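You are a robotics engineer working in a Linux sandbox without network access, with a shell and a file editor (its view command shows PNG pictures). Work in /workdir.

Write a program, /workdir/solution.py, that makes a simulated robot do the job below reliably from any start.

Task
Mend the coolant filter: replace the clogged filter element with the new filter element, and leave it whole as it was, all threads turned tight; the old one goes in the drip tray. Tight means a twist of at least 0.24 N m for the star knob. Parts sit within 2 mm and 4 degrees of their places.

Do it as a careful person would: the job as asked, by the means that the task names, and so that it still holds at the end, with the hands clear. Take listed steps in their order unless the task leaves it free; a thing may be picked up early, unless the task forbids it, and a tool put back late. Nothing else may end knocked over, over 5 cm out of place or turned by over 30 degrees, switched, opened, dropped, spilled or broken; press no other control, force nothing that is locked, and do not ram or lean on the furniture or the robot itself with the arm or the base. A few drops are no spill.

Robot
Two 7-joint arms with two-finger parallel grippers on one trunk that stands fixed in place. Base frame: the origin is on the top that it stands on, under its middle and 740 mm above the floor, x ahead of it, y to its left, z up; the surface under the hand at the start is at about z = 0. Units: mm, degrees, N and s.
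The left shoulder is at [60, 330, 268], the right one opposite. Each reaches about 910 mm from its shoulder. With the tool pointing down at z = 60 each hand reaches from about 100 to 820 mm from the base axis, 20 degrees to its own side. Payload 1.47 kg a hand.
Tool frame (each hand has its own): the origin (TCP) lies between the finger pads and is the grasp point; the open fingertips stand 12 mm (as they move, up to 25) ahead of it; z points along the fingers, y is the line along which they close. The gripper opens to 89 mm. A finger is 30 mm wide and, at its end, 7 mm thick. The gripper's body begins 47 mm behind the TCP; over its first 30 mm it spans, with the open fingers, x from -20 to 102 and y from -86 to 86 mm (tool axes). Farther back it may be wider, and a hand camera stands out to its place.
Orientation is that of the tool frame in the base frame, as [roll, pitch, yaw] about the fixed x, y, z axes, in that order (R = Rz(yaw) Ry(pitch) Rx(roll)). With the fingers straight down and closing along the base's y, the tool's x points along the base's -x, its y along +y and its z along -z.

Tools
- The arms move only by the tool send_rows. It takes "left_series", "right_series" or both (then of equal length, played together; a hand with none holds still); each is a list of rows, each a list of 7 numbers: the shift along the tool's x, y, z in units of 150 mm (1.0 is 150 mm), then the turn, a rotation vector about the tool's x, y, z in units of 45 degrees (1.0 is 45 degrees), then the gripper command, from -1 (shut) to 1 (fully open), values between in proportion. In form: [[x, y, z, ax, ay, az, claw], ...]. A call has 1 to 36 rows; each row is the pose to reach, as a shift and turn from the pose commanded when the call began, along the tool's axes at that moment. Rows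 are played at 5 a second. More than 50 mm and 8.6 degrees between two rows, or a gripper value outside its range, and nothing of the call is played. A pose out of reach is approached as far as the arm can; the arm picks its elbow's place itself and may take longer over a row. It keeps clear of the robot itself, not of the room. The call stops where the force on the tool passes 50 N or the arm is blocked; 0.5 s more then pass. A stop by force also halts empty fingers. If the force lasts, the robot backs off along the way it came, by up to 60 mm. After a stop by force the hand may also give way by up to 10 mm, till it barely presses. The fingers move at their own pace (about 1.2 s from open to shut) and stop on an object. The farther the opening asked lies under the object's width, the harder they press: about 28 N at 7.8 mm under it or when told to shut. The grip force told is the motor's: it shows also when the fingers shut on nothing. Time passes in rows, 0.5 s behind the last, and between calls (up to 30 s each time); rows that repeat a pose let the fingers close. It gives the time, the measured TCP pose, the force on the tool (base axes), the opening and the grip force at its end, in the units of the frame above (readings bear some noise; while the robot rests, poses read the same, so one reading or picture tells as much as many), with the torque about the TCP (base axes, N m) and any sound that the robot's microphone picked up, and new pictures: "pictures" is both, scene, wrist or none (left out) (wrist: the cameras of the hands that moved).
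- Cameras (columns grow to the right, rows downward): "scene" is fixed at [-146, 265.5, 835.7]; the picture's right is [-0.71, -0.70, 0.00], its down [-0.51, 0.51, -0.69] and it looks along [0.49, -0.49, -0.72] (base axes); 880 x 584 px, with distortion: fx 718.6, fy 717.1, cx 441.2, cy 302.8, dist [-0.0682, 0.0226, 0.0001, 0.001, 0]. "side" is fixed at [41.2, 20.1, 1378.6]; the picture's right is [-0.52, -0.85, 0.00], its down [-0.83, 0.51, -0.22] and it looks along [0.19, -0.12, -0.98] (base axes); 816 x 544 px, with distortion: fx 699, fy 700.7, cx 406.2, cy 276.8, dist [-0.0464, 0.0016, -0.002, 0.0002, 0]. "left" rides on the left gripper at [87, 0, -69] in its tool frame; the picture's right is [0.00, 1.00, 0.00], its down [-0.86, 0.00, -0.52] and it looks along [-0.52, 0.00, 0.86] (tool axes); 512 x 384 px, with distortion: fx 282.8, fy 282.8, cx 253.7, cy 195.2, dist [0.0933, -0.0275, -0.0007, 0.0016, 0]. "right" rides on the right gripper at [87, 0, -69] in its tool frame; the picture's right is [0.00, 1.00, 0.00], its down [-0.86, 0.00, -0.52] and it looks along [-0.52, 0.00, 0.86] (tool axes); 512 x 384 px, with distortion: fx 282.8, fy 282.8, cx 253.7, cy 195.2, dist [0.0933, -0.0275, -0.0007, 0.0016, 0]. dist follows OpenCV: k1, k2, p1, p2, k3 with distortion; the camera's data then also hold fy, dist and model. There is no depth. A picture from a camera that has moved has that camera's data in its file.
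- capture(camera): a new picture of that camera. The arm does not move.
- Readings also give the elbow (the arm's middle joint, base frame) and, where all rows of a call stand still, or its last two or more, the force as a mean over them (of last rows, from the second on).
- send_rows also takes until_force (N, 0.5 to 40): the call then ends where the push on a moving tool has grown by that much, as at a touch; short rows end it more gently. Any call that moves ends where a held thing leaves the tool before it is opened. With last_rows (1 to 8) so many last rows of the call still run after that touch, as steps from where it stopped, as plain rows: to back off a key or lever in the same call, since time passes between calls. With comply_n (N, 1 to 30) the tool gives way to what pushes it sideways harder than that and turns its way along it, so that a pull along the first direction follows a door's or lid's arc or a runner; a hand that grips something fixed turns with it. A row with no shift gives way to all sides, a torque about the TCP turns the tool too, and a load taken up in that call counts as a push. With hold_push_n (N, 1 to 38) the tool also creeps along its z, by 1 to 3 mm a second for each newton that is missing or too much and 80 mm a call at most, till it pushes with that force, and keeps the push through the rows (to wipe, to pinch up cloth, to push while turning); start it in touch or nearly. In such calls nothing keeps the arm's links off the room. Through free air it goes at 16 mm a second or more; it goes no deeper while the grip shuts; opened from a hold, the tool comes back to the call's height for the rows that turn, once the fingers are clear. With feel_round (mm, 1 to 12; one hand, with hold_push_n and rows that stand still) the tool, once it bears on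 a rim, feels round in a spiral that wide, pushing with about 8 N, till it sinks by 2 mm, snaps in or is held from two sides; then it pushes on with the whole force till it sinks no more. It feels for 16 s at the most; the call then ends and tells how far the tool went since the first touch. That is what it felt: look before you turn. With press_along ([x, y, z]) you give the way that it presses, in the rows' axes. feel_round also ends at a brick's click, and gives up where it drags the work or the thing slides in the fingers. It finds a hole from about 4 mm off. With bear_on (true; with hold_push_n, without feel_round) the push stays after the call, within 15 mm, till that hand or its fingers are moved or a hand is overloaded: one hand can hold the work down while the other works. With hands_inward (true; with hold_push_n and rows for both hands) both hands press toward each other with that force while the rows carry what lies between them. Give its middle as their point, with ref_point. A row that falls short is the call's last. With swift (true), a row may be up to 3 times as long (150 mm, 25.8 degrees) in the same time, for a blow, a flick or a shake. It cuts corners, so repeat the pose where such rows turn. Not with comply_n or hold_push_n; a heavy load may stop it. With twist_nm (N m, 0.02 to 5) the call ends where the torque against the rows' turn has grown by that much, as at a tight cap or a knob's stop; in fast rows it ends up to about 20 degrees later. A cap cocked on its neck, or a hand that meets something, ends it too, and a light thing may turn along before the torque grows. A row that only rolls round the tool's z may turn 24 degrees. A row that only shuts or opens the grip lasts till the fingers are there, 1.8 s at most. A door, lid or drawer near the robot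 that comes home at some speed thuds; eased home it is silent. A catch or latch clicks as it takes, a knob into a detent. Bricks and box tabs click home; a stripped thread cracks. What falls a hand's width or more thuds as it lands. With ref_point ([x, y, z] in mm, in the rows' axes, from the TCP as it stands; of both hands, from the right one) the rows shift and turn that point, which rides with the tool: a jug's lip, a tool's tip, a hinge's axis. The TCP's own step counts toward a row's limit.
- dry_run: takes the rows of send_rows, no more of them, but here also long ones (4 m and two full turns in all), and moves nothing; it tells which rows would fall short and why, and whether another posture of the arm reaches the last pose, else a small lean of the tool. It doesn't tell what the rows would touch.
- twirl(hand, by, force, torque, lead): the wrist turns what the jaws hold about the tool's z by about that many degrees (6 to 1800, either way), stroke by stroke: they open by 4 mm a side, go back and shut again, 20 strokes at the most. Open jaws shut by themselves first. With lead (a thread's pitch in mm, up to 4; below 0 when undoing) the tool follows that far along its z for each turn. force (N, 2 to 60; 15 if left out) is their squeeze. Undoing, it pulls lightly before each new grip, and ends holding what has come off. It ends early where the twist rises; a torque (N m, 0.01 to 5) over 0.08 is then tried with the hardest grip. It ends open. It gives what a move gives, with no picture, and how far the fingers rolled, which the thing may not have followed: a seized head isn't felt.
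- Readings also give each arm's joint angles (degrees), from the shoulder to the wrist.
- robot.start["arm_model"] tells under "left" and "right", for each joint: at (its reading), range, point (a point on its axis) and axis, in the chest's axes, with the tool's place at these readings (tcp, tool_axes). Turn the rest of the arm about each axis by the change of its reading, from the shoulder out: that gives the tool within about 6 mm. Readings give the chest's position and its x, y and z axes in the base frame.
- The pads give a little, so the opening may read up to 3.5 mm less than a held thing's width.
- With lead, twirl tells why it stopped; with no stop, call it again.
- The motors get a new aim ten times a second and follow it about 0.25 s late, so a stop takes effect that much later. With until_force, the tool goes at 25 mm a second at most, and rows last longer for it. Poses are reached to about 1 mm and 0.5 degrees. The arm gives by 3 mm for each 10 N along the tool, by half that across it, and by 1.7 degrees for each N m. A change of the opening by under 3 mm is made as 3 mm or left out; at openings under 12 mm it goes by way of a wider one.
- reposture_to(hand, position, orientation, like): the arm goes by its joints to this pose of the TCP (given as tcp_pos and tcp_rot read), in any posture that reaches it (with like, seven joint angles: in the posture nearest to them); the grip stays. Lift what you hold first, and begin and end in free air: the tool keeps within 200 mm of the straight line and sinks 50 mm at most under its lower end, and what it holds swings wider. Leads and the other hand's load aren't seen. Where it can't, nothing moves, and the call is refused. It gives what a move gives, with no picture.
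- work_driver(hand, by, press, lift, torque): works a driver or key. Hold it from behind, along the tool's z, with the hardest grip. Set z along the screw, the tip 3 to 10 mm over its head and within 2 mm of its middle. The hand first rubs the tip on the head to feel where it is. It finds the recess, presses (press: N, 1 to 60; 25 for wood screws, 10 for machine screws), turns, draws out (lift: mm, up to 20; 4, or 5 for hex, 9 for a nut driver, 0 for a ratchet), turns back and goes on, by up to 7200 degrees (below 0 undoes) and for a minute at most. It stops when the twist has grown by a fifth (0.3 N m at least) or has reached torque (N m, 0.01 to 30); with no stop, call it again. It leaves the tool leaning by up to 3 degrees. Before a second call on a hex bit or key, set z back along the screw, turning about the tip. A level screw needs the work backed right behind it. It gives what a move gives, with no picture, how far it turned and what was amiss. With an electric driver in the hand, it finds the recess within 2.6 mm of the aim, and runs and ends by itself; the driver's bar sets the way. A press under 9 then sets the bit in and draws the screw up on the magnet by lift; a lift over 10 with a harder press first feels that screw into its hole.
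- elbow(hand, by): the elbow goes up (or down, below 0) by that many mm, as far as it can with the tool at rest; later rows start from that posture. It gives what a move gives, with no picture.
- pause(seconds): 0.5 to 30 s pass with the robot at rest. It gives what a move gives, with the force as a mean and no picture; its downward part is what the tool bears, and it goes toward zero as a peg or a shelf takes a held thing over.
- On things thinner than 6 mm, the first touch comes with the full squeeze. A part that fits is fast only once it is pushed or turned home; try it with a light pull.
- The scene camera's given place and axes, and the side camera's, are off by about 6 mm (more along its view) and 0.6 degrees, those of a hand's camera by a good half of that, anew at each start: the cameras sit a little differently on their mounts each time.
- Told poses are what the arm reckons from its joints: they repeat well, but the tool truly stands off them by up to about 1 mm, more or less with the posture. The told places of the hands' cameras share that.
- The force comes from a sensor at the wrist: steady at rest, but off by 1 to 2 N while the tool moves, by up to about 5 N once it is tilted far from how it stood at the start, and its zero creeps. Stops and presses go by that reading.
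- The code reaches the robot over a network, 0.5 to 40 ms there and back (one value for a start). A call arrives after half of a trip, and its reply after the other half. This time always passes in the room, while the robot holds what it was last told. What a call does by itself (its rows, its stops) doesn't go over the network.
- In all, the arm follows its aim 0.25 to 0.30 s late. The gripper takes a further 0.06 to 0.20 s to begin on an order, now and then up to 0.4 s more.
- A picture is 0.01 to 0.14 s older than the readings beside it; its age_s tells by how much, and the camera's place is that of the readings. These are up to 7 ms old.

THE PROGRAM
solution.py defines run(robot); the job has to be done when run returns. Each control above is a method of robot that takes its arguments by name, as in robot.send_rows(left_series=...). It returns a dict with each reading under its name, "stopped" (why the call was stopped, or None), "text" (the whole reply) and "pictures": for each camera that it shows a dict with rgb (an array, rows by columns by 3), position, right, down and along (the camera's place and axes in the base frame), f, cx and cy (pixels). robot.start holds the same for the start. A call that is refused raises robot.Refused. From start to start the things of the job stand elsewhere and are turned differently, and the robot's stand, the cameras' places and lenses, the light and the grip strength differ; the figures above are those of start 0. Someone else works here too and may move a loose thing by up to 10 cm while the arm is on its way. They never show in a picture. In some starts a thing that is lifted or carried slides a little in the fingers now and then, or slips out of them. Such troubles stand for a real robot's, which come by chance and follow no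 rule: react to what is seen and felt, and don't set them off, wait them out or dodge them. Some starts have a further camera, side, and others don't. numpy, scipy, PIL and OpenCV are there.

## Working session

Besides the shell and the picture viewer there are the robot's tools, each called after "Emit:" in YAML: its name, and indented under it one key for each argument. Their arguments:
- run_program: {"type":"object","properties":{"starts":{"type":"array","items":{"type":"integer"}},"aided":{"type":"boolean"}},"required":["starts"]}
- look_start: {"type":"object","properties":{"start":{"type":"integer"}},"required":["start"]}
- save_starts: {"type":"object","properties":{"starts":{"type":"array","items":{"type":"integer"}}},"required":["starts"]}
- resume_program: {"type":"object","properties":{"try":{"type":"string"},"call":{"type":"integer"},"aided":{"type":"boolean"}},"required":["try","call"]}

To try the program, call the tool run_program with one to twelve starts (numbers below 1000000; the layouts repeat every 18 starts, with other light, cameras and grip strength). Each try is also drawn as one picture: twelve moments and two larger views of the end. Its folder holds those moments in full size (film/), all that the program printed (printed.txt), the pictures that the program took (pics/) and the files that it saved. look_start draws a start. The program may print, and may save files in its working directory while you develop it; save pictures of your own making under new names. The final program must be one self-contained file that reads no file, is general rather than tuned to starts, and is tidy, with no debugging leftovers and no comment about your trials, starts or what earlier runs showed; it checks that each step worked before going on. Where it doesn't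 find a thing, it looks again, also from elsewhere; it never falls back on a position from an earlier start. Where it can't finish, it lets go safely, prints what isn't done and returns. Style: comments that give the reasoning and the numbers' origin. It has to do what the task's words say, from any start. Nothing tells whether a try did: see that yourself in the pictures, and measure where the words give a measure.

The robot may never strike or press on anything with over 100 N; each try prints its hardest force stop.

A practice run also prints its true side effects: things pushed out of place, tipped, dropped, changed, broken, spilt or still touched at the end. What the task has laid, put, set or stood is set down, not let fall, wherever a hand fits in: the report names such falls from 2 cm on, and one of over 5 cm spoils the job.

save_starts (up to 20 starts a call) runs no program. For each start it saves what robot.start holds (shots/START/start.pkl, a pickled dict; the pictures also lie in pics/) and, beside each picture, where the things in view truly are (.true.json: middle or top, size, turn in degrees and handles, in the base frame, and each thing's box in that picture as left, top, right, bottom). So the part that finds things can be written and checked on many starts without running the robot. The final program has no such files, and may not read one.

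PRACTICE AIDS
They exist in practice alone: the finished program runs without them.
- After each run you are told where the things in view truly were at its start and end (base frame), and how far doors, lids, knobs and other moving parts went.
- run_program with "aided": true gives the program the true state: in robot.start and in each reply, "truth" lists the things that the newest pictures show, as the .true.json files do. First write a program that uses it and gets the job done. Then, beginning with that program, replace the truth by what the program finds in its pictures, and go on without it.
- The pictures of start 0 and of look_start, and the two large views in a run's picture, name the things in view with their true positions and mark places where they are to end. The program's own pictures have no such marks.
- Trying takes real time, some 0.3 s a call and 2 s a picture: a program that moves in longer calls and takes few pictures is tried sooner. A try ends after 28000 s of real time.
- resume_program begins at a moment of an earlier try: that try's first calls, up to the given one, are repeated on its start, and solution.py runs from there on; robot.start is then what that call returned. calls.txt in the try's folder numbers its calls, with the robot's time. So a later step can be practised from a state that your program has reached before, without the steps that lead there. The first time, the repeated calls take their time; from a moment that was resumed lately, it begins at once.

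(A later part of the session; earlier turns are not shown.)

```bash
cd /workdir && sed -n 1,330p src/50_job.py
```

```text
# --------------------------------------------------------------------- the job

class Job:
    def __init__(self, robot):
        self.robot = robot
        readings = dict(robot.start)
        self.arm, self.idle = Arm(robot, "right", readings), Arm(robot, "left", readings)
        self.room = Room([self.arm, self.idle])
        self.places = self.room.places
        self.mount = np.zeros(6)
        self.cruise = None      # the height from which the hand has gone straight down, if it has
        self.located = None     # the part that has been sought out since the last pick

    # ---- flying

    def fly(self, tools, costs=0.0, rise=0.0, aim=None):
        """Travel to rise mm over the best of these tool places, and give that place."""
        tool, q = self.room.choose(self.arm, tools, costs, rise, aim)
        self.cruise = None
        self.room.travel(self.arm, q)
        self.cruise = self.arm.tool.pos[2]
        return tool

    def ascend(self, most=np.inf):
        """Go straight up to where the hand came from."""
        tool = self.arm.tool
        if self.cruise and self.cruise > tool.pos[2] + 1:
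            if self.arm.move(tool.raised(min(self.cruise - tool.pos[2], most)), pace=12):
                raise Trouble("the hand was held back on its way up")

    def clear_idle_arm(self):
        """Put the left arm where the right one won't meet it over the filter."""
        idle, room = self.idle, self.room
        goal = room.filter.xy if room.filter else (self.arm.base + idle.base) / 2 + [170, 50]
        tools = [Place(at(idle.base + reach * unit(azimuth), z), downward(azimuth + yaw))
                 for azimuth, reach, z, yaw in product(range(-90, 136, 15), (260, 340, 420), (400, 540), (0, 120))]
        q, reached = idle.solve(tools, [idle.seed(tool, 0) for tool in tools])
        centres, radii = idle.body(q)
        needed = np.array([at(goal + (self.arm.base - goal) * back, z) for back in (0, 0.2) for z in range(200, 601, 100)])
        clear = (np.linalg.norm(centres[:, :, None] - needed, axis=-1).min(2) - radii).min(1)
        gap, score = room.judge(idle, q)
        # The right wrist needs 120 mm round its axis; only beyond that do the walls decide.
        score += 15 * np.minimum(clear, 120) + np.minimum(clear, 200)
        for i in np.argsort(np.where(reached & (gap > 0), -score, np.inf))[:4]:
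            try:
                return room.travel(idle, q[i])
            except NoRoom:
                continue

    # ---- looking

    def masked(self, picture, arm):
        """A hand camera's view, without the fingers and what they hold."""
        view, half, tip = View(picture, self.mount), arm.opening / 2, fingertip(arm.opening)
        for side in (-1, 1):
            finger = [[x, side * (half + out), tip - back] for x in (-16, 16)
                      for out, back in ((-0.5, -1), (9, -1), (-0.5, 60), (40, 60))]
            view.hide(arm.tool.outward(np.array(finger)))
        if arm.load:
            part, held = arm.load
            view.hide((arm.tool * held).outward(drum(part.radius + 3, -10, part.height)))
        return view

    def look(self):
        self.arm.send([np.zeros(6)], pictures="wrist")
        return self.masked(self.arm.readings["pictures"]["right"], self.arm)

    def look_from(self, tools, costs=0.0):
        """Yield the view from the best of these tool places, if the arm gets there well clear of any wall."""
        try:
            _, q = self.room.choose(self.arm, tools, costs)
            centres, radii = self.arm.body(q[None])
            if (self.room.wall_gap(centres) - radii).min() < -50:
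                return
            self.cruise = None
            self.room.travel(self.arm, q)
        except NoRoom:
            return
        yield self.look()

    def circle(self, xy, height, sides, aside=0.0):
        """Yield views of a point from several sides, with the TCP this high and this far toward that side."""
        azimuth = bearing(xy - self.arm.base)
        shifts = np.array(list(product((-60, 0, 40, 80), (0, 50), (-20, 0, 20))))
        for side in sides:
            tools = [Place(at(xy - back * unit(azimuth) + aside * unit(azimuth + side + yaw), height + up),
                           downward(azimuth + side + yaw)) for back, up, yaw in shifts]
            yield from self.look_from(tools, np.abs(shifts) @ [0.2, 0.2, 0.1])

    def lookouts(self):
        """Take the hand camera round the bench, high over everything, and yield its views."""
        between = (self.arm.base + self.idle.base) / 2
        for shift, yaw in product(([280, -120], [280, 80], [330, -300]), (180, 90, 270, 0)):
            yield from self.look_from([Place(at(between + shift, 370), downward(yaw + d)) for d in (-20, 0, 20)])

    def on_bench(self, view, point):
        """Could a loose thing be at this point, or is it a drawing on the leaflet or a piece of the filter?"""
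        sight = np.linspace(view.camera.pos, point, 60)
        if self.room.leaflet and leaflet_gap(self.room.leaflet, sight).min() < 0:
            return False
        return not within(self.room.filter, BASE_PLATE, point)

    def note_filter(self, place):
        self.room.filter = place
        for part in (OLD, PLATE, HOUSING, COLLAR, KNOB):
            self.places[part] = standing(place.xy, part.seat)

    def note_tray(self, views):
        """Look for the tray in these views; True if it is there."""
        match, place = find_tray(views, self.on_bench)
        if match > 0.5:
            self.room.tray = place
            self.room.known.append(place.outward(TRAY))
        return match > 0.5

    def measure(self, view, part, guess, spread):
        """An upright part's place from its outline, sought within about spread mm of a guess; None if it isn't there."""
        def place(x):
            return standing(x[:2], guess.pos[2], x[2])

        start = np.r_[guess.xy, guess.yaw]
        if part is KNOB and spread > 5:
            start[2] = max(range(0, 60, 5), key=lambda yaw: view.match(place([*guess.xy, yaw]).outward(part.mark), part.colour))
        x, share = fit(lambda x: [(view, part.mark, place(x), part.colour)], start,
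                       np.array([spread, spread, 15 if part is KNOB else 0.01]), (10, 5, 2))
        return place(x) if share > 0.4 else None

    def spot(self, view, part):
        """Update a loose, upright part's place if the view shows it there or up to 14 cm off."""
        def allowed(view, point):
            others = [place.xy for other, place in self.places.items() if other is not part]
            return (np.linalg.norm(point[:2] - self.places[part].xy) < 140 and self.on_bench(view, point)
                    and not within(self.room.tray, TRAY, point) and cdist([point[:2]], others).min() > 25)

        # A dark part may merge with its shadow into a patch of another shape, so its known place is tried too.
        patches = [xy for match, xy in sightings([view], part.mark, part.colour, 0, allowed)[:3] if match > 0.45]
        for xy in patches + [self.places[part].xy]:
            place = self.measure(view, part, standing(xy), 10)
            if place and view.match(place.outward(part.mark), part.colour)[0] > 0.55:
                self.places[part] = place
                return

    def handy(self, part):
        """Does a part stand upright on the open bench?"""
        return self.places[part].upright and self.places[part].pos[2] == 0

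    def refresh(self, view):
        """Someone may have moved the loose parts: update their places; True if one is over 15 mm from its old one."""
        before = dict(self.places)
        for part in filter(self.handy, before):
            self.spot(view, part)
        return any(np.linalg.norm(self.places[part].xy - place.xy) > 15 for part, place in before.items())

    def survey(self):
        """Find the leaflet, the filter, the new element and the tray to within some 25 mm."""
        room, arms = self.room, {"left": self.idle, "right": self.arm}
        views = [self.masked(picture, arms[name]) if name in arms else View(picture)
                 for name, picture in self.robot.start["pictures"].items()]
        lookouts = self.lookouts()
        while True:
            room.leaflet = room.leaflet or find_leaflet(views)
            if room.leaflet:
                room.known.append(room.leaflet.outward(LEAFLET))
            housings = sightings(views, HOUSING.mark, "blue", HOUSING.seat, self.on_bench)
            if not room.filter and housings and housings[0][0] > 0.35:
                self.note_filter(standing(housings[0][1]))
            elements = sightings(views, NEW.mark, "green", 0, self.on_bench)
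            if elements and elements[0][0] > 0.5:
                self.places[NEW] = standing(elements[0][1])
            found = {"leaflet": room.leaflet, "filter": room.filter, "tray": self.note_tray(views), NEW.name: NEW in self.places}
            if len(views) == len(self.robot.start["pictures"]):
                self.clear_idle_arm()
            if all(found.values()):
                return
            views.append(next(lookouts, None))
            if views[-1] is None:
                raise Trouble("not found: " + ", ".join(name for name in found if not found[name]))

    def calibrate(self):
        """Find the filter's axis and the hand camera's true place on its mount.

        Seen from several sides the filter stays put while the mount's error
        turns with the hand, so one fit tells the two apart.
        """
        room = self.room
        views = list(self.circle(room.filter.xy, 330, (-100, 0, 100)))
        near = sightings(views, HOUSING.mark, "blue", HOUSING.seat, lambda _, p: np.linalg.norm(p[:2] - room.filter.xy) < 60)
        if near and near[0][0] > 0.25:
            self.note_filter(standing(near[0][1]))
        views += self.circle(room.filter.xy, 215, (130, 45, -45, -130))
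        if len(views) < 3:
            raise Trouble("the filter could not be viewed from enough sides")

        def scene(x, pieces):
            for view in views:
                view.remount(x[3:])
            return [(view, shape, standing(x[:2], z, x[2]), colour) for view in views for shape, z, colour in pieces]

        # The mount is off by about 3 mm and 0.35 degrees.
        spread = np.array([20, 20, 10, 3, 3, 3, 0.35, 0.35, 0.35])
        pieces = [(HOUSING.mark, HOUSING.seat, "blue")]
        x, _ = fit(lambda x: scene(x, pieces), np.r_[room.filter.xy, np.zeros(7)], spread, (24, 12, 6))
        x[2] = max(range(0, 180, 5), key=lambda yaw: sum(
            view.match(standing(x[:2], 0, yaw).outward(BASE_PLATE), "slate")[0] for view in views))
        pieces.append((BASE_PLATE, 0, "slate"))
        x, share = fit(lambda x: scene(x, pieces), np.r_[x[:3], np.zeros(6)], spread, first=x)
        if share < 0.4:
            raise Trouble("the filter's outline is not clear")
        self.mount = x[3:]
        self.note_filter(standing(x[:2], 0, x[2]))
        room.square_off()
        self.places[KNOB] = self.measure(views[-1], KNOB, self.places[KNOB], 6) or self.places[KNOB]
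        for view in views:
            self.refresh(view)

    def bare(self, view, part):
        """Hide in a view all that is known and might pass for a lost part, or stand in front of it."""
        room = self.room
        for other, place in self.places.items():
            view.hide(place.outward(drum(other.radius + 2, -1, other.height + 1)))
        for (x, y), rounding, top in FIXTURE[1:]:
            view.hide(room.filter.outward(np.r_[drum(rounding, 6, top) + [x, y, 0], drum(rounding, 6, top) - [x, y, 0]]))
        view.hide(room.leaflet.outward(LEAFLET))
        for *centre, radius in TRUNK:
            view.hide(drum(radius - 8, -30, 30) + centre)
        if part is PLATE:
            view.hide(room.tray.outward(TRAY * 1.1))
        if part in (KNOB, OLD):
            view.discount(room.filter.outward(BASE_PLATE))
        if part is NEW:
            view.bridge(NEW.colour)     # only its end caps are green
        return view

    def rod_views(self):
        return list(self.circle(self.room.filter.xy, 215, (-45, 45, 130)))

    def seen_on_rod(self, views, part):
        """Note a part's place if it is on the rod.  A stuck part stands 15 mm or more over its seat."""
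        z = height_on_rod(views, part, self.room.filter.xy)
        if z is not None:
            self.places[part] = standing(self.room.filter.xy, part.seat if z < part.seat + 8 and part is not KNOB else z)
        return z is not None

    def poses(self, part, near):
        """Look closely at each patch that may be a lost part, first round a point, then anywhere; yields (match, place)."""
        room, tried = self.room, []

        def allowed(_, point):
            # The bench ends some 80 mm behind the robot's middle.
            return room.wall_gap(point) > -150 and point[0] > -80

        for search in (self.circle(near, 300, (0, 120, -120)), self.lookouts()):
            wide = [self.bare(view, part) for view in search]
            for match, xy in sightings(wide, part.solid, part.colour, 0, allowed)[:8]:
                if match > 0.2 and all(np.linalg.norm(xy - other) > 25 for other in tried):
                    tried.append(xy)
                    close = [self.bare(view, part) for view in self.circle(xy, 140, (-130, -45, 45, 130), 50)]
                    yield find_pose(close if len(close) > 2 else close + wide, part, xy, room.floor)

    def locate(self, part):
        """Seek a lost part, on the rod or on the bench."""
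        arm, room = self.arm, self.room
        near = arm.tool.xy
        # Up there the hand is clear of the part, however it lies.
        arm.move(arm.tool.raised(max(150 - arm.tool.pos[2], 0)))
        if np.linalg.norm(near - room.filter.xy) < 40 and self.seen_on_rod(self.rod_views(), part):
            return
        # In the open a part matches by 0.75 or more, a shadow by 0.55 at most; a doubtful one is tried for want of a better.
        best, found = 0.5, None
        for match, place in self.poses(part, near):
            if match > best and (match > 0.62 or room.wall_gap(place.pos) > 0):
                best, found = match, place
            if best > 0.62:
                break
        if not found:
            raise Trouble(f"the {part.name} is nowhere to be seen")
        middle = found.outward(part.middle)
        self.places[part] = standing(middle) if found.tilt < 10 and not room.floor(middle) else found
        self.located = part
        room.known.append(found.outward(part.solid))

    # ---- taking

    def grasps(self, part, place):
        """Tool places from which the fingers, as they are open now, close level on a part; and their costs."""
        axis, solid = place.rot[:, 2], place.outward(part.solid)
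        if abs(axis[2]) > 0.98:
            yaws = [(place.yaw + yaw, 0) for yaw in range(0, 360, 60 if part is KNOB and place.upright else 20)]
        else:
            yaws = [(bearing(axis) + skew, 2 * abs(wrap(skew, 180))) for skew in range(0, 360, 15)]
        yaws = [(yaw, cost) for yaw, cost in yaws if np.ptp(solid[:, :2] @ unit(yaw + 90)) < self.arm.opening - 4]
        # Nothing else may stand where the fingertips pass as they close.
        sweep = np.array(list(product((-13, 0, 13), np.linspace(-0.5, 0.5, 9) * self.arm.opening, [fingertip(part.width)])))
        # The pads' middle, 12 mm ahead of the TCP, takes a fallen part by its widest piece.
        pads = place.outward(np.array([0, 0, part.grip - 12]) if place.tilt < 40 else part.pieces[0].mean(0))
        leans = [0] if part is KNOB and self.room.on_rod(part) else range(-40, 41, 10)
        tools, costs = [], []
        for lean, (yaw, cost) in product(leans, yaws):
            rot = downward(yaw, lean)
            tool = Place(pads - 12 * rot[:, 2], rot)
            tips = tool.outward(finger_corners(part.width))[:, 2].min()
            tool = tool.raised(max(solid[:, 2].min() + 1.8 - tips, 0))
            if self.room.gap(tool.outward(sweep), self.arm, place.outward(part.middle)[:2]).min() < 0:
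                continue
            tools.append(tool)
            # The less the tool has to lean to stand the part up, the better; most of all toward its camera.
            later = upright_lean(part, axis @ rot)
            cost += abs(lean) + 2 * abs(later) + 3 * max(later - 25, 0) + 5 * max(-later - 80 - part.rights / 2, 0)
            # A grip askew only serves to get a part out of a tight place.
            costs.append(cost + 600 * askew(axis @ rot))
        if not tools:
            raise NoRoom("the hand has no room")
        return tools, np.array(costs)

    def openings(self, part):
        """Some 10 mm of room on either side of the grip or of a fallen part; then less; then room for any grip."""
        upright = part in self.places and self.places[part].upright
        usual = max(part.width + 20, 2 * part.radius + (6 if upright else 20))
        return usual, usual - 10, min(np.hypot(2 * part.radius, part.height) + 12, 89)

    def hover(self, part):
        """Bring the open hand over a part; gives the tool's place for gripping it, in the part's frame."""
        place = self.places[part]
        rise = max(ROD_TOP + 25 - place.pos[2], 35) if self.room.on_rod(part) else 90
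        for opening in self.openings(part):
            self.arm.set_fingers(opening)
            try:
                return place.inverse() * self.fly(*self.grasps(part, place), rise, place.outward(part.middle)[:2])
            except NoRoom:
                continue
```

```bash
cd /workdir && sed -n 331,800p src/50_job.py
```

```text
        raise NoRoom(f"the hand can't get at the {part.name}")

    def reach_for(self, part):
        """Bring the open fingers round a part."""
        arm, place, grasp = self.arm, self.places[part], self.hover(part)
        if self.handy(part):
            if self.refresh(self.look()) or (part is KNOB and abs(wrap(self.places[part].yaw - place.yaw, 60)) > 10):
                raise Trouble("things keep being moved")
            place = Place(self.places[part].pos, place.rot)
        # The last look is taken with the fingertips 8 mm over the part.
        over = place.outward(part.solid)[:, 2].max() + 8 - (place * grasp).outward(finger_corners(arm.opening))[:, 2].min()
        arm.move((place * grasp).raised(over), pace=20)
        view = self.look()
        seen = place.upright and self.measure(view, part, place, 3)
        if seen and np.linalg.norm(seen.xy - place.xy) < 6:
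            place = standing(seen.xy, place.pos[2], place.yaw + wrap(seen.yaw - place.yaw, 60))
            arm.move((place * grasp).raised(over - 4))
        elif self.handy(part) and (part is not self.located or view.match(place.outward(part.mark), part.colour)[0] < 0.4):
            raise Lost(f"the {part.name} does not stand as it did")
        if arm.move(place * grasp, pace=4, until_force=6):
            raise Lost(f"the fingers met something on their way to the {part.name}")
        self.places[part] = place

    def grip(self, part, fallen=False):
        """Shut the fingers, and tell by their opening that the part is between them."""
        self.arm.set_fingers(0)
        # The pads give by up to 3.5 mm, and the knob's star is 5 mm wider across its points.
        least, most = part.width - 3.5, part.width + (6 if part is KNOB else 3.5)
        if fallen:
            least, most = 0.6 * min(part.width, part.height), np.hypot(2 * part.radius, part.height)
        if not least < self.arm.opening < most:
            raise Lost(f"the fingers did not close on the {part.name}")

    def pick(self, part):
        """Take a part from where it is, on the rod or on the bench, and lift it clear."""
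        arm, on_rod = self.arm, self.room.on_rod(part)
        self.reach_for(part)
        self.located = None
        if part is KNOB and on_rod:
            self.unscrew()
        self.grip(part, self.places[part].tilt > 10)
        arm.load, arm.gripped = (part, arm.tool.inverse() * self.places.pop(part)), arm.opening
        self.ascend(np.inf if on_rod else CARRY)

    # ---- putting

    def bring_over(self, spots, costs, leans, rise, step=20):
        """Carry the load to rise mm over the best of these spots; gives the tool's place for setting it there.

        leans are counted from the lean that stands it upright, and cost 3 a degree.
        """
        part, held = self.arm.load
        tools, totals = [], []
        for lean, yaw in product(leans, range(0, 360, step)):
            tool = Place(np.zeros(3), downward(yaw, upright_lean(part, held.rot[:, 2]) + lean))
            place = tool * held
            # Under a steep lean a finger may be lower than the load.
            low = min(place.outward(part.solid)[:, 2].min(), tool.outward(finger_corners(self.arm.opening))[:, 2].min() - 1)
            tools += [Place(spot - at(place.outward(part.middle), low), tool.rot) for spot in spots]
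            totals += [cost + 3 * abs(lean) for cost in costs]
        return self.fly(tools, np.array(totals), rise, spots[0][:2])

    def lower(self, tool, clear=12):
        """Go down till the load bears, slowly from clear mm over the tool's place on; gives how far over it that is.

        A part may have slid down in the fingers, so the whole way is felt.
        """
        arm = self.arm
        if arm.tool.pos[2] > tool.pos[2] + clear + 3:
            arm.move(tool.raised(clear), pace=5, until_force=6)
        # The light touch may be mere noise or a rub; the firmer one settles that.
        for force in (3, 6):
            arm.move(tool.raised(-6), pace=1.5, until_force=force)
            over = arm.tool.pos[2] - tool.pos[2]
            if over < 1.5:
                break
        return over

    def let_go(self):
        """Open the hand and go up; gives the place at which the load was left, had it not slid."""
        arm, (part, held) = self.arm, self.arm.load
        place = arm.tool * held
        arm.load = None
        arm.set_fingers(max(arm.opening + 20, 2 * part.radius + 6))
        self.ascend()
        return place

    def free_spots(self, part):
        """Up to 12 patches of bench, 40 mm apart, with room for a part and the hand round it; and their costs."""
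        room = self.room
        xy = np.reshape(np.mgrid[100:700:10, -600:600:10], (2, -1)).T
        points = np.c_[xy, np.zeros(len(xy))]
        reach = np.linalg.norm(xy - self.arm.base, axis=1)
        free = np.minimum(room.gap(points, self.arm), room.wall_gap(points) + 10) - part.radius
        for z in range(100, 601, 100):
            free = np.minimum(free, room.gap(points + [0, 0, z], self.arm) - (50 if z == 100 else 70))
        # Near the filter the carries are short; the wrist needs 120 mm from a wall.
        costs = 0.12 * np.linalg.norm(xy - room.filter.xy, axis=1) + 0.2 * np.maximum(340 - reach, 0)
        costs += 0.6 * np.maximum(120 - room.wall_gap(points), 0)
        costs -= np.minimum(free, 60) + 0.2 * np.minimum(free, 100)
        best = []
        for i in np.argsort(costs):
            if len(best) < 12 and free[i] > 25 and 260 < reach[i] < 620 and not within(room.tray, TRAY, points[i]):
                if all(np.linalg.norm(xy[i] - other) >= 40 for other in xy[best]):
                    best.append(i)
        if not best:
            raise NoRoom(f"no room for the {part.name}")
        return points[best], costs[best]

    def park(self):
        """Set the load on a free patch of the bench: upright, or as much nearer to that as the hand can lean."""
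        arm, (part, held) = self.arm, self.arm.load
        upright, now = upright_lean(part, held.rot[:, 2]), bearing(-arm.tool.rot[2, [2, 0]])
        spots, costs = self.free_spots(part)
        for tilt in (*(-np.sign(upright) * np.array([0, part.rights / 2, part.rights, 90])), now - upright):
            # Beyond these leans the wrist or the camera would be in the bench.
            if -80 <= upright + tilt <= 45:
                try:
                    tool = self.bring_over(spots, costs, [tilt], CARRY + 0.7 * abs(upright + tilt), 30)
                    break
                except NoRoom:
                    continue
        else:
            raise NoRoom(f"no room for the {part.name}")
        self.refresh(self.look())
        if self.room.gap(at((tool * held).outward(part.middle), 0), arm) < part.radius + 15:
            raise Trouble("the patch is no longer free")
        over = self.lower(tool)
        if not -5 < over < 25:
            raise Trouble(f"the {part.name} did not meet the bench")
        place = self.let_go()
        if over > 2.5 or abs(upright) > 20 or place.tilt > 2:
            raise Lost(f"the {part.name} may not stand as it should")
        self.places[part] = standing(place.xy, 0, place.yaw)

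    def discard(self):
        """Stand the load in the middle of the drip tray.  Far off, the arm has to lean it; let go, it rocks upright."""
        room = self.room
        for _ in range(4):
            aim = room.tray.xy
            tool = self.bring_over([at(aim, TRAY_FLOOR)], [0], (0, 10, -10, 20, -20), CARRY + 8)
            if not any(self.note_tray([view]) for view in chain([self.look()], self.lookouts())):
                raise Trouble("the tray is nowhere to be seen")
            if self.cruise and np.linalg.norm(room.tray.xy - aim) < 12:
                break
        else:
            raise Trouble("the tray keeps moving")
        if self.lower(tool) > 20:
            raise Trouble("the tray's floor was not reached")
        left = standing(self.let_go().xy, TRAY_FLOOR)
        seen = self.measure(self.look(), OLD, left, 10)
        if seen:
            self.places[OLD] = seen
        else:
            self.locate(OLD)
        if not self.discarded():
            raise Trouble("the clogged element does not stay in the tray")

    def discarded(self):
        return OLD in self.places and within(self.room.tray, TRAY, self.places[OLD].outward(OLD.middle), -10)

    def check_on_rod(self, part):
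        """Make sure that a part that has been let go is on the rod; mostly the view from above settles that."""
        if not (self.seen_on_rod([self.look()], part) or self.seen_on_rod(self.rod_views(), part)):
            raise Lost(f"the {part.name} is not seen on the rod")

    def thread(self):
        """Put the load over the rod and down to its seat."""
        arm, part = self.arm, self.arm.load[0]
        clear = ROD_TOP - part.seat
        tool = self.bring_over([at(self.room.filter.xy, part.seat)], [0], [0], clear + 25)
        over, before = self.lower(tool, clear + 10), np.inf
        # It may catch on the rod, the core tube or the spigot, each 15 mm or more over
        # its seat.  If it stays lower than that, it is home and has slid in the fingers.
        for _ in range(5):
            if over < 1.5 or before - 1 < over < 12:
                break
            arm.send([np.zeros(6)] * 2, hold_push_n=6, feel_round=4, press_along=(-arm.tool.rot[2]).tolist())
            tool = Place(at(arm.tool.xy, tool.pos[2]), tool.rot)
            before, over = over, self.lower(tool, clear)
        if over > 12:
            raise Trouble(f"the {part.name} does not go down")
        self.let_go()
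        self.check_on_rod(part)
        if self.places[part].pos[2] != part.seat:
            raise Trouble(f"the {part.name} sticks over its seat")

    # ---- the knob

    def roll_room(self, way):
        """How far, up to 120 degrees, the hand can roll one way round (1 is clockwise).  The last joint ends at 170."""
        q = self.arm.joints + np.outer(way * np.arange(0, 121, 5), np.eye(7)[6])
        gaps, _ = self.room.judge(self.arm, q, self.room.filter.xy)
        free = (gaps > min(gaps[0] - 1, 15)) & (way * q[:, 6] < 165)
        return 5 * np.argmin(np.r_[free[1:], False])

    def strokes(self, way, **options):
        """Turn the knob one way round, following its thread, in strokes that keep the hand's camera clear of things.

        After each, with the fingers still shut, yields the degrees turned in all and the reason for a stop, if any.
        """
        arm, first, elbow, rolled = self.arm, self.arm.tool, self.arm.reading("elbow")[2], 0
        for _ in range(60):
            arm.set_fingers(KNOB.width + 18)
            # The elbow sags as the hand rolls to and fro.
            if arm.reading("elbow")[2] < elbow - 10:
                arm.call("elbow", hand="right", by=elbow - arm.reading("elbow")[2])
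            # Going back by whole lobes of the star, the pads meet two lobes each again.
            back = 60 * (self.roll_room(-way) // 60)
            arm.move(Place(first.pos - [0, 0, way * PITCH * rolled / 360], downward(arm.tool.yaw + way * back)))
            self.grip(KNOB)
            before, angle = arm.tool, way * self.roll_room(way)
            stopped = arm.move(before * standing((0, 0), PITCH * angle / 360, angle), **options)
            rolled += abs(wrap(arm.tool.yaw - before.yaw))
            yield rolled, stopped
            if rolled > 9 * 360:
                break
        raise Lost("the knob does not come to the end of its thread")

    def on_thread(self):
        """Does the gripped knob withstand a light pull?"""
        return self.arm.move(self.arm.tool.raised(7), pace=1, until_force=4)

    def unscrew(self):
        """Turn the knob till it comes off: 7 mm of thread are 5.6 turns."""
        for _ in self.strokes(-1):
            if not self.on_thread():
                tool = self.arm.tool
                self.places[KNOB] = standing(tool.xy, tool.pos[2] - KNOB.grip, tool.yaw)
                return

    def start_thread(self):
        """Set the knob on the rod's end and turn it in by 60 degrees, pressing lightly."""
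        arm = self.arm
        if arm.load[1].tilt < 177:
            raise Trouble("the knob is not held along the tool's axis")
        tool = self.bring_over([at(self.room.filter.xy, ROD_TOP)], [0], [0], 30)
        tool = Place(tool.pos, tool.rot @ spin(min(self.roll_room(1) - 60, 0)))
        for _ in range(2):
            arm.move(tool.raised(12), pace=5, until_force=6)
            if self.lower(tool) > 2.5:
                raise Trouble("the knob has slid in the fingers and might start askew")
            arm.send([[0, 0, 0, 0, 0, angle] for angle in range(0, 61, 10)], hold_push_n=3)
            if self.on_thread():
                return
        raise Trouble("the knob does not catch the thread")

    def screw_on(self):
        """Start the knob on its thread, run it down and tighten it."""
        arm = self.arm
        self.start_thread()
        arm.load = None
        for rolled, stopped in self.strokes(1, twist_nm=0.2):
            if stopped and self.roll_room(1) >= 30 and self.tighten():
                break
        # Stiff before 4.5 turns, it is cross-threaded or bears on something that isn't home.
        if rolled < 4.5 * 360:
            raise Lost("the knob did not run down its thread")
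        arm.set_fingers(self.openings(KNOB)[0])
        self.ascend()
        self.check_on_rod(KNOB)

    def tighten(self):
        """Go on by up to 30 degrees in steps of some 0.06 N m; True once the twist is well over the 0.24 N m asked.

        Single readings chatter by 0.25 N m, so a mean of six decides.
        """
        arm = self.arm
        for _ in range(10):
            twists = []
            for step in (3, 0, 0, 0, 0, 0):
                arm.send([[0, 0, 0, 0, 0, step]])
                twists.append(arm.reading("torque")[2])
            if np.mean(twists) > 0.45:
                return True
        return False

    # ---- the order of work

    def see_to(self, part, put=None):
        """Take a part and put it in its place; with no put, just get it off the rod.

        Each round starts from what is known, so a mishap only costs a round.  A part
        that has fallen is taken up and set down again, even if it fell into its place.
        """
        arm, troubles = self.arm, []
        for _ in range(40):
            try:
                if not arm.load and arm.asked == 0:
                    arm.set_fingers(self.openings(part)[0])
                self.ascend()
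                if arm.load:
                    self.park()     # which also makes for a fresh grip
                elif part not in self.places:
                    self.locate(part)
                elif not put and not self.room.on_rod(part):
                    return
                else:
                    square = self.handy(part) or self.room.on_rod(part)
                    self.pick(part)
                    if put and square:
                        return put()
            except Lost as trouble:
                troubles.append(str(trouble))
                self.places.pop(part, None)
            except Trouble as trouble:
                troubles.append(str(trouble))
                if troubles.count(troubles[-1]) == 4:
                    break
        raise Trouble(troubles[-1])

    def work(self):
        """Do the job, yielding before each step what it is."""
        yield "finding the things"
        self.survey()
        self.calibrate()
        for part in (KNOB, COLLAR, HOUSING, PLATE):
            yield f"taking the {part.name} off"
            self.see_to(part)
        yield "putting the clogged element in the tray"
        try:
            self.see_to(OLD, self.discard)
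        except Trouble:
            if not self.discarded():
                raise
            print("The clogged element fell into the tray and could not be set down there anew.")
        for part in (NEW, PLATE, HOUSING, COLLAR):
            yield f"fitting the {part.name}"
            self.see_to(part, self.thread)
        yield "screwing the star knob tight"
        self.see_to(KNOB, self.screw_on)

    def withdraw(self):
        """Leave the hand empty and well over the work."""
        arm = self.arm
        if arm.load:
            # Straight down onto whatever is there, rather than let it fall.
            arm.move(arm.tool.raised(-arm.tool.pos[2]), pace=3, until_force=5)
            self.let_go()
        if arm.asked == 0:
            arm.set_fingers(89)
        arm.move(arm.tool.raised(max(260 - arm.tool.pos[2], 0)))


def run(robot):
    job, step = Job(robot), None
    try:
        for step in job.work():
            print(step.capitalize())
    except (Trouble, robot.Refused) as trouble:
        print(f"Not done: {step} and all that follows it, because {trouble}.")
    else:
        print("Done: the new element is in, the knob is tight and the clogged element is in the tray.")
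    try:
        job.withdraw()
    except (Trouble, robot.Refused) as trouble:
        print(f"The hand could not withdraw: {trouble}.")
```

```bash
cd /workdir && cat src/30_vision.py
```

```text
# ---------------------------------------------------------------------- seeing

FAR = 3000  # a pixel coordinate well off any picture


class View:
    """A picture with its camera's place; mount corrects that (shift in mm, turn in degrees)."""

    def __init__(self, picture, mount=np.zeros(6)):
        self.picture = picture
        self.hidden = np.zeros(picture["rgb"].shape[:2], np.uint8)
        self.lens = np.array([[picture["f"], 0, picture["cx"]],
                              [0, picture.get("fy", picture["f"]), picture["cy"]], [0, 0, 1]])
        self.dist = np.array(picture.get("dist", np.zeros(5)), float)
        self.remount(mount)
        # The brighter half of any picture is bench, wall or arm, all nearly
        # grey: scaling it to one value takes out brightness and colour cast.
        rgb = picture["rgb"].astype(np.float32)
        light = rgb.sum(2)
        self.rgb = rgb * (np.float32([180, 177, 162]) / np.median(rgb[light >= np.median(light)], axis=0))
        self.darkness = np.full(self.hidden.shape, 85, np.float32)
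        self.trust = np.ones(self.hidden.shape, np.float32)
        self.tints = {}

    def remount(self, mount):
        axes = np.array([self.picture[k] for k in ("right", "down", "along")], float).T
        self.camera = Place(np.array(self.picture["position"], float) + axes @ mount[:3], axes @ turn(mount[3:]))

    def project(self, points):
        """Pixels of points; those behind the camera or far outside its view land off the picture."""
        x, y, z = self.camera.inward(np.atleast_2d(points)).T
        x, y = x / np.maximum(z, 1), y / np.maximum(z, 1)
        k1, k2, p1, p2, k3 = self.dist
        r2 = x * x + y * y
        near = np.minimum(r2, 1.6)
        scale = 1 + near * (k1 + near * (k2 + near * k3))
        u = x * scale + 2 * p1 * x * y + p2 * (near + 2 * x * x)
        v = y * scale + 2 * p2 * x * y + p1 * (near + 2 * y * y)
        pixels = np.c_[u, v] * np.diag(self.lens)[:2] + self.lens[:2, 2]
        return np.where((z > 1)[:, None], np.clip(pixels, -FAR, FAR), -FAR)

    def ground(self, pixel, z):
        """The point at height z that a pixel shows."""
        flat = cv2.undistortPoints(np.float64([[pixel]]), self.lens, self.dist).ravel()
        ray = self.camera.rot @ [flat[0], flat[1], 1]
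        return self.camera.pos + ray * (z - self.camera.pos[2]) / min(ray[2], -1e-3)

    def tint(self, colour):
        """For each pixel: by how much it passes the limit for this colour.

        Hue is judged by contrasts between channels, which shade leaves alone.
        Each limit lies midway between the part and whatever comes nearest to
        it: the blue-grey base plate, the old element's dull cap, the bench.
        Shadows are as dark as the black knob, but they take on the bench's yellow.
        """
        if colour not in self.tints:
            r, g, b = cv2.split(cv2.GaussianBlur(self.rgb, (0, 0), 0.7))

            def over(first, second):
                return (first - second) / (first + second + 14)

            value = np.maximum(np.maximum(r, g), b)
            dark, warm = np.minimum(over(self.darkness, value), 0.15 - over(b, r)), over(g, b)
            black = dark - np.clip(4 * (warm - 0.02), 0, 0.33)
            self.tints = {"blue": over(b, r) - 0.2, "green": over(g, np.maximum(r, b)) - 0.13,
                          "red": over(r, g) - 0.26, "yellow": np.minimum(warm - 0.26, 0.28 - over(r, g)),
                          "dark": np.minimum(dark, 0.36 - warm), "black": np.minimum(black, 0.3 - warm),
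                          "slate": over(85, value) + over(b, r) + 0.08}
        return self.tints[colour]

    def mask(self, colour):
        return (self.tint(colour) > 0) & (self.hidden == 0)

    def cover(self, *bodies):
        """The pixels inside the outlines of convex bodies."""
        image = np.zeros_like(self.hidden)
        for points in bodies:
            pixels = self.project(points)
            pixels = pixels[np.abs(pixels).max(1) < FAR]
            if len(pixels) > 2:
                cv2.fillConvexPoly(image, cv2.convexHull(np.int32(pixels * 16)), 1, shift=4)
        return image > 0

    def hide(self, points):
        self.hidden[self.cover(points)] = 1

    def discount(self, points):
        """In front of this body, which is dark itself, only what is a third darker still counts as dark, and counts less."""
        region = cv2.dilate(np.uint8(self.cover(points)), np.ones((5, 5), np.uint8)) > 0
        values = self.rgb[region & (self.hidden == 0)].max(1)
        if len(values) > 50:
            self.darkness[region], self.trust[region] = min(85, 0.67 * np.percentile(values, 60)), 0.25
            self.tints = {}

    def bridge(self, colour):
        """Give a colour also to what lies between its patches, up to 90 pixels apart: an element's length from close by."""
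        _, labels, stats, _ = cv2.connectedComponentsWithStats(np.uint8(self.mask(colour)))
        patches = np.uint8((labels > 0) & (stats[labels, cv2.CC_STAT_AREA] >= 12))
        count, groups = cv2.connectedComponents(cv2.dilate(patches, np.ones((91, 91), np.uint8)))
        for i in range(1, count):
            cv2.fillConvexPoly(self.tints[colour], cv2.convexHull(cv2.findNonZero(patches * (groups == i))), 1)

    def shown(self, pixels):
        """Which pixels lie in the picture and are not hidden."""
        return sample(1 - self.hidden.astype(np.float32), pixels) > 0.99

    def match(self, points, colour):
        """How well a body's outline and the patch of its colour there overlap (0 to 1), and how much of it shows."""
        whole = cv2.contourArea(cv2.convexHull(np.float32(self.project(points))))
        inside = self.cover(points) & (self.hidden == 0)
        if whole < 20 or inside.sum() < 20:
            return 0.0, 0.0
        reach = 2 * int(1 + 0.2 * np.sqrt(whole)) + 1
        around = cv2.dilate(np.uint8(inside), np.ones((reach, reach), np.uint8)) > 0
        patch = self.mask(colour) & around
        return (patch & inside).sum() / (patch | inside).sum(), inside.sum() / whole


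def sample(image, pixels):
    grid = np.float32(pixels).reshape(-1, 2)
    rows = np.zeros((-(-len(grid) // 1000) * 1000, 2), np.float32)   # remap takes 32767 a row at most
    rows[:len(grid)] = grid
    values = cv2.remap(image, rows.reshape(-1, 1000, 2), None, cv2.INTER_LINEAR)
    return values.reshape(len(rows), *image.shape[2:])[:len(grid)].reshape(*np.shape(pixels)[:-1], *image.shape[2:])


def find_leaflet(views):
    """Let the drawings vote for the leaflet's place on a 5 mm grid; None where too few agree."""
    x, y = np.meshgrid(np.arange(-100, 1000, 5.0), np.arange(-700, 800, 5.0), indexing="ij")
    plans = []
    for colour, _, up in DRAWINGS:
        points = np.c_[x.ravel(), y.ravel(), np.full(x.size, 3 + 0.866 * up)]
        seen = [sample(np.float32(v.mask(colour)), v.project(points)).reshape(x.shape) for v in views]
        # Blurring by 8 mm allows for the cameras' errors; the cap keeps one big patch from outvoting the rest.
        plans.append(sum(np.minimum(cv2.GaussianBlur(s, (0, 0), 1.6), 0.25) for s in seen))
    best = (0, 0, None)
    for yaw in range(-90, 91, 2):
        votes = []
        for plan, (_, left, up) in zip(plans, DRAWINGS):
            dx, dy = spin(yaw)[:2, :2] @ [0.5 * up - 91, left] / 5
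            votes.append(cv2.warpAffine(plan, np.float32([[1, 0, -dy], [0, 1, -dx]]), plan.shape[::-1]))
        total = np.sqrt(votes).sum(0)
        i = np.unravel_index(total.argmax(), total.shape)
        if total[i] > best[0]:
            best = (total[i], sum(v[i] > 0.08 for v in votes), standing((x[i], y[i]), 0, yaw))
    return best[2] if best[1] >= 7 else None


def sightings(views, shape, colour, z, allowed):
    """Patches of a colour that have the outline of an upright body at height z, as (match, xy), best first."""
    found = []
    middle = (shape[:, 2].min() + shape[:, 2].max()) / 2
    for view in views:
        count, _, stats, centres = cv2.connectedComponentsWithStats(np.uint8(view.mask(colour)))
        for i in range(1, count):
            xy = view.ground(centres[i], z + middle)[:2]
            if stats[i, cv2.CC_STAT_AREA] >= 25 and np.abs(xy).max() < 1100 and allowed(view, at(xy, z + middle)):
                match, shown = view.match(shape + at(xy, z), colour)
                found.append((match * min(1, shown), xy))
    return sorted(found, key=lambda f: -f[0])


def find_tray(views, allowed):
    """Fit the tray's box to the largest yellow patches; gives (match, place)."""
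    best = (0, None)
    for _, xy in sightings(views, ring(62, 15), "yellow", 0, allowed)[:2]:
        def match(x):
            fits = [v.match(standing(x[:2], 0, x[2]).outward(TRAY), "yellow") for v in views]
            return max(m * min(1, s / 0.7) for m, s in fits)

        guess = max((np.r_[xy, yaw] for yaw in range(0, 180, 30)), key=match)
        for step in (16, 16, 8, 8, 4, 2):
            for axis in np.eye(3):
                guess = max((guess, guess + step * axis, guess - step * axis), key=match)
        best = max(best, (match(guess), standing(guess[:2], 0, guess[2])), key=lambda b: b[0])
    return best


def height_on_rod(views, part, xy):
    """The height of a part's foot, if it is on the rod that stands at xy."""
    def match(z):
        return np.mean([view.match(part.mark + at(xy, z), part.colour)[0] for view in views])

    z = max(range(int(part.seat) - 6, ROD_TOP + 6, 2), key=match)
    return z if match(z) > 0.55 else None


def find_pose(views, part, xy, floor):
    """How a part lies near xy, from its silhouettes seen from several sides; gives (match, place).

    floor(point) is the height of what it would rest on.
    """
    size, sights = np.hypot(part.radius, part.height / 2), []
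    for view in views:
        patch = view.cover(drum(size + 15, 0, 2 * size + 6) + at(xy, 0)) & view.mask(part.colour)
        if patch.sum() > 30:
            sights.append((view, patch, view.trust * (view.hidden == 0)))
    if len(sights) < 2:
        return 0.0, None

    def place(x):
        """x: its middle, how far it floats over the floor, its tilt and the bearing of that."""
        rot = spin(x[4]) @ turn([0, x[3], 0])
        low = (part.solid @ rot[2]).min()
        return Place(at(x[:2] - (rot @ part.middle)[:2], floor(at(x, 0)) + x[2] - low), rot)

    def misfit(x):
        pose, matches = place(x), []
        for view, patch, trust in sights:
            inside = view.cover(*(pose.outward(piece) for piece in part.pieces))
            matches.append(trust[inside & patch].sum() / trust[inside | patch].sum())
        # To float, or to lean on something, is possible but unlikely.
        return 0.002 * x[2] ** 2 + min(0.004 * np.abs(np.subtract(part.rests, pose.tilt)).min(), 0.05) - np.mean(matches)

    middle = np.mean([view.ground(np.argwhere(patch).mean(0)[::-1], size / 2)[:2] for view, patch, _ in sights], axis=0)
    fits = []
    for tilt in (*part.rests, 25, 70, 115, 155):
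        x = min((np.r_[middle, 0, tilt, way] for way in range(0, 360, 30)), key=misfit)
        for scale in (1, 0.4):
            simplex = x + scale * np.r_[np.zeros((1, 5)), np.diag([8, 8, 3, 15, 30])]
            x = minimize(misfit, x, method="Nelder-Mead", options={"initial_simplex": simplex, "maxfev": 70}).x
        fits.append((-misfit(x), place(x)))
    match, pose = max(fits, key=lambda f: f[0])
    flipped = pose * Place(2 * part.middle, turn([0, 180, 0]))
    if part is HOUSING:
        # Its outline is the same either way round, but only its closed end shows the rod's hole.
        top, foot = (hole_contrast(views, end) for end in (pose, flipped))
        pose = pose if top > foot else flipped
    return match, flipped if part.reversible and pose.tilt > 90 else pose


def hole_contrast(views, place):
    """How much the middle of the housing's top differs from the ring round it; a middling value if it faces no camera."""
    contrasts = []
    for view in views:
        sight = place.inward(view.camera.pos) - 2 * HOUSING.middle
        hole, around = (view.project(place.outward(ring(radius, HOUSING.height))) for radius in (2, 12))
        if sight[2] > 0.35 * np.linalg.norm(sight) and view.shown(around).all():
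            inner, outer = sample(view.rgb, hole).mean(0), np.median(sample(view.rgb, around), axis=0)
            contrasts.append(np.abs(inner - outer).sum() / outer.sum())
    return np.mean(contrasts) if contrasts else 0.15


def outline(view, shape, place):
    """Points of a body that lie on its outline in a view, with the outline's outward normals."""
    if shape is KNOB.mark:
        # The star is not convex: flanks that face the camera show their lower edge, the others their upper one.
        lower, upper = np.split(shape, 2)
        outward = np.cross(np.roll(lower, -1, 0) - np.roll(lower, 1, 0), [0, 0, 0.1])
        facing = ((place.inward(view.camera.pos) - lower) * outward).sum(1) > 0
        points = np.where(facing[:, None], lower, upper)
        here, ahead, out = (view.project(place.outward(points + d)) for d in (0, np.cross([0, 0, 1], outward), outward))
        normals = (ahead - here)[:, ::-1] * [1, -1]
        normals *= np.sign((normals * (out - here)).sum(1, keepdims=True))
        return points, normals / (np.linalg.norm(normals, axis=1, keepdims=True) + 1e-9)
    pixels = view.project(place.outward(shape))
    hull = ConvexHull(pixels, qhull_options="QJ").vertices
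    points, normals = [], []
    for i, j in zip(hull, np.roll(hull, -1)):
        along = pixels[j] - pixels[i]
        length = np.hypot(*along)
        # A long stretch is a true edge only on a box or up a cylinder's side; elsewhere it bridges a hollow.
        true_edge = len(shape) == 8 or np.hypot(*(shape[j] - shape[i])[:2]) < 2.6
        if length > 0.05 and true_edge:
            n = int(min(length, 600) / 4) + 1
            points += [shape[i] + (shape[j] - shape[i]) * (k + 0.5) / n for k in range(n)]
            normals += [np.array([along[1], -along[0]]) / length] * n
    return np.reshape(points, (-1, 3)), np.reshape(normals, (-1, 2))


def edges(view, shape, place, colour, reach):
    """Seek a body's outline within reach pixels: the points found, their normals and pixels, and how many were sought."""
    points, normals = outline(view, shape, place)
    if len(points) == 0:
        return points, normals, normals, 0
    steps = np.arange(-reach - 4, reach + 4.1, 0.5)
    lines = view.project(place.outward(points))[:, None] + steps[:, None] * normals[:, None]
    tint, rgb = np.clip(sample(view.tint(colour), lines), -0.4, 0.3), sample(view.rgb, lines)
    shown = view.shown(lines)
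    keep, pixels = [], []
    for i in range(len(points)):
        # The steepest fall of the tint, from a value near the limit or over it.
        drop = (tint[i, 5:-11] - tint[i, 11:-5]) * (tint[i, 4:-12] > -0.15)
        k = 8 + int(np.argmax(drop * (1 - 0.3 * np.abs(steps[8:-8]) / reach)))
        if drop[k - 8] < 0.09 or not shown[i, k - 6:k + 7].all():
            continue
        # The edge lies where the colour is halfway from that inside to that outside.
        inner, outer = rgb[i, k - 6:k - 3].mean(0), rgb[i, k + 4:k + 7].mean(0)
        mix = (rgb[i, k - 4:k + 5] - outer) @ (inner - outer) / max(((inner - outer) ** 2).sum(), 1)
        keep.append(i)
        pixels.append(lines[i, k] + normals[i] * 0.5 * (np.clip(mix, -0.1, 1.1).sum() - 4.5))
    return points[keep], normals[keep], np.reshape(pixels, (-1, 2)), shown[:, len(steps) // 2].sum()


def fit(scene, start, spread, reaches=(8, 4, 2), first=None):
    """Fit parameters to outlines.

    scene(x) lists (view, shape, place, colour) for the parameters x; spread
    says how far each is expected to lie from start.  Gives x and the share of
    the visible outline that ends within a pixel of an edge.
    """
    start = np.array(start, float)
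    x = start if first is None else first
    for reach in reaches:
        found = [edges(*item, reach) for item in scene(x)]
        if sum(len(f[0]) for f in found) < 10:
            return x, 0.0

        def misses(y):
            return np.concatenate([((view.project(place.outward(points)) - pixels) * normals).sum(1)
                                   for (view, _, place, _), (points, normals, pixels, _) in zip(scene(y), found)])

        def costs(y):
            # Cauchy's loss, so that edges of other things count for little.
            miss = misses(y) / (0.2 * reach)
            return np.r_[np.sign(miss) * np.sqrt(np.log1p(miss ** 2)), 2 * (y - start) / spread]

        x = least_squares(costs, x, max_nfev=12).x
    return x, (np.abs(misses(x)) < 1).sum() / max(sum(f[3] for f in found), 20)
```

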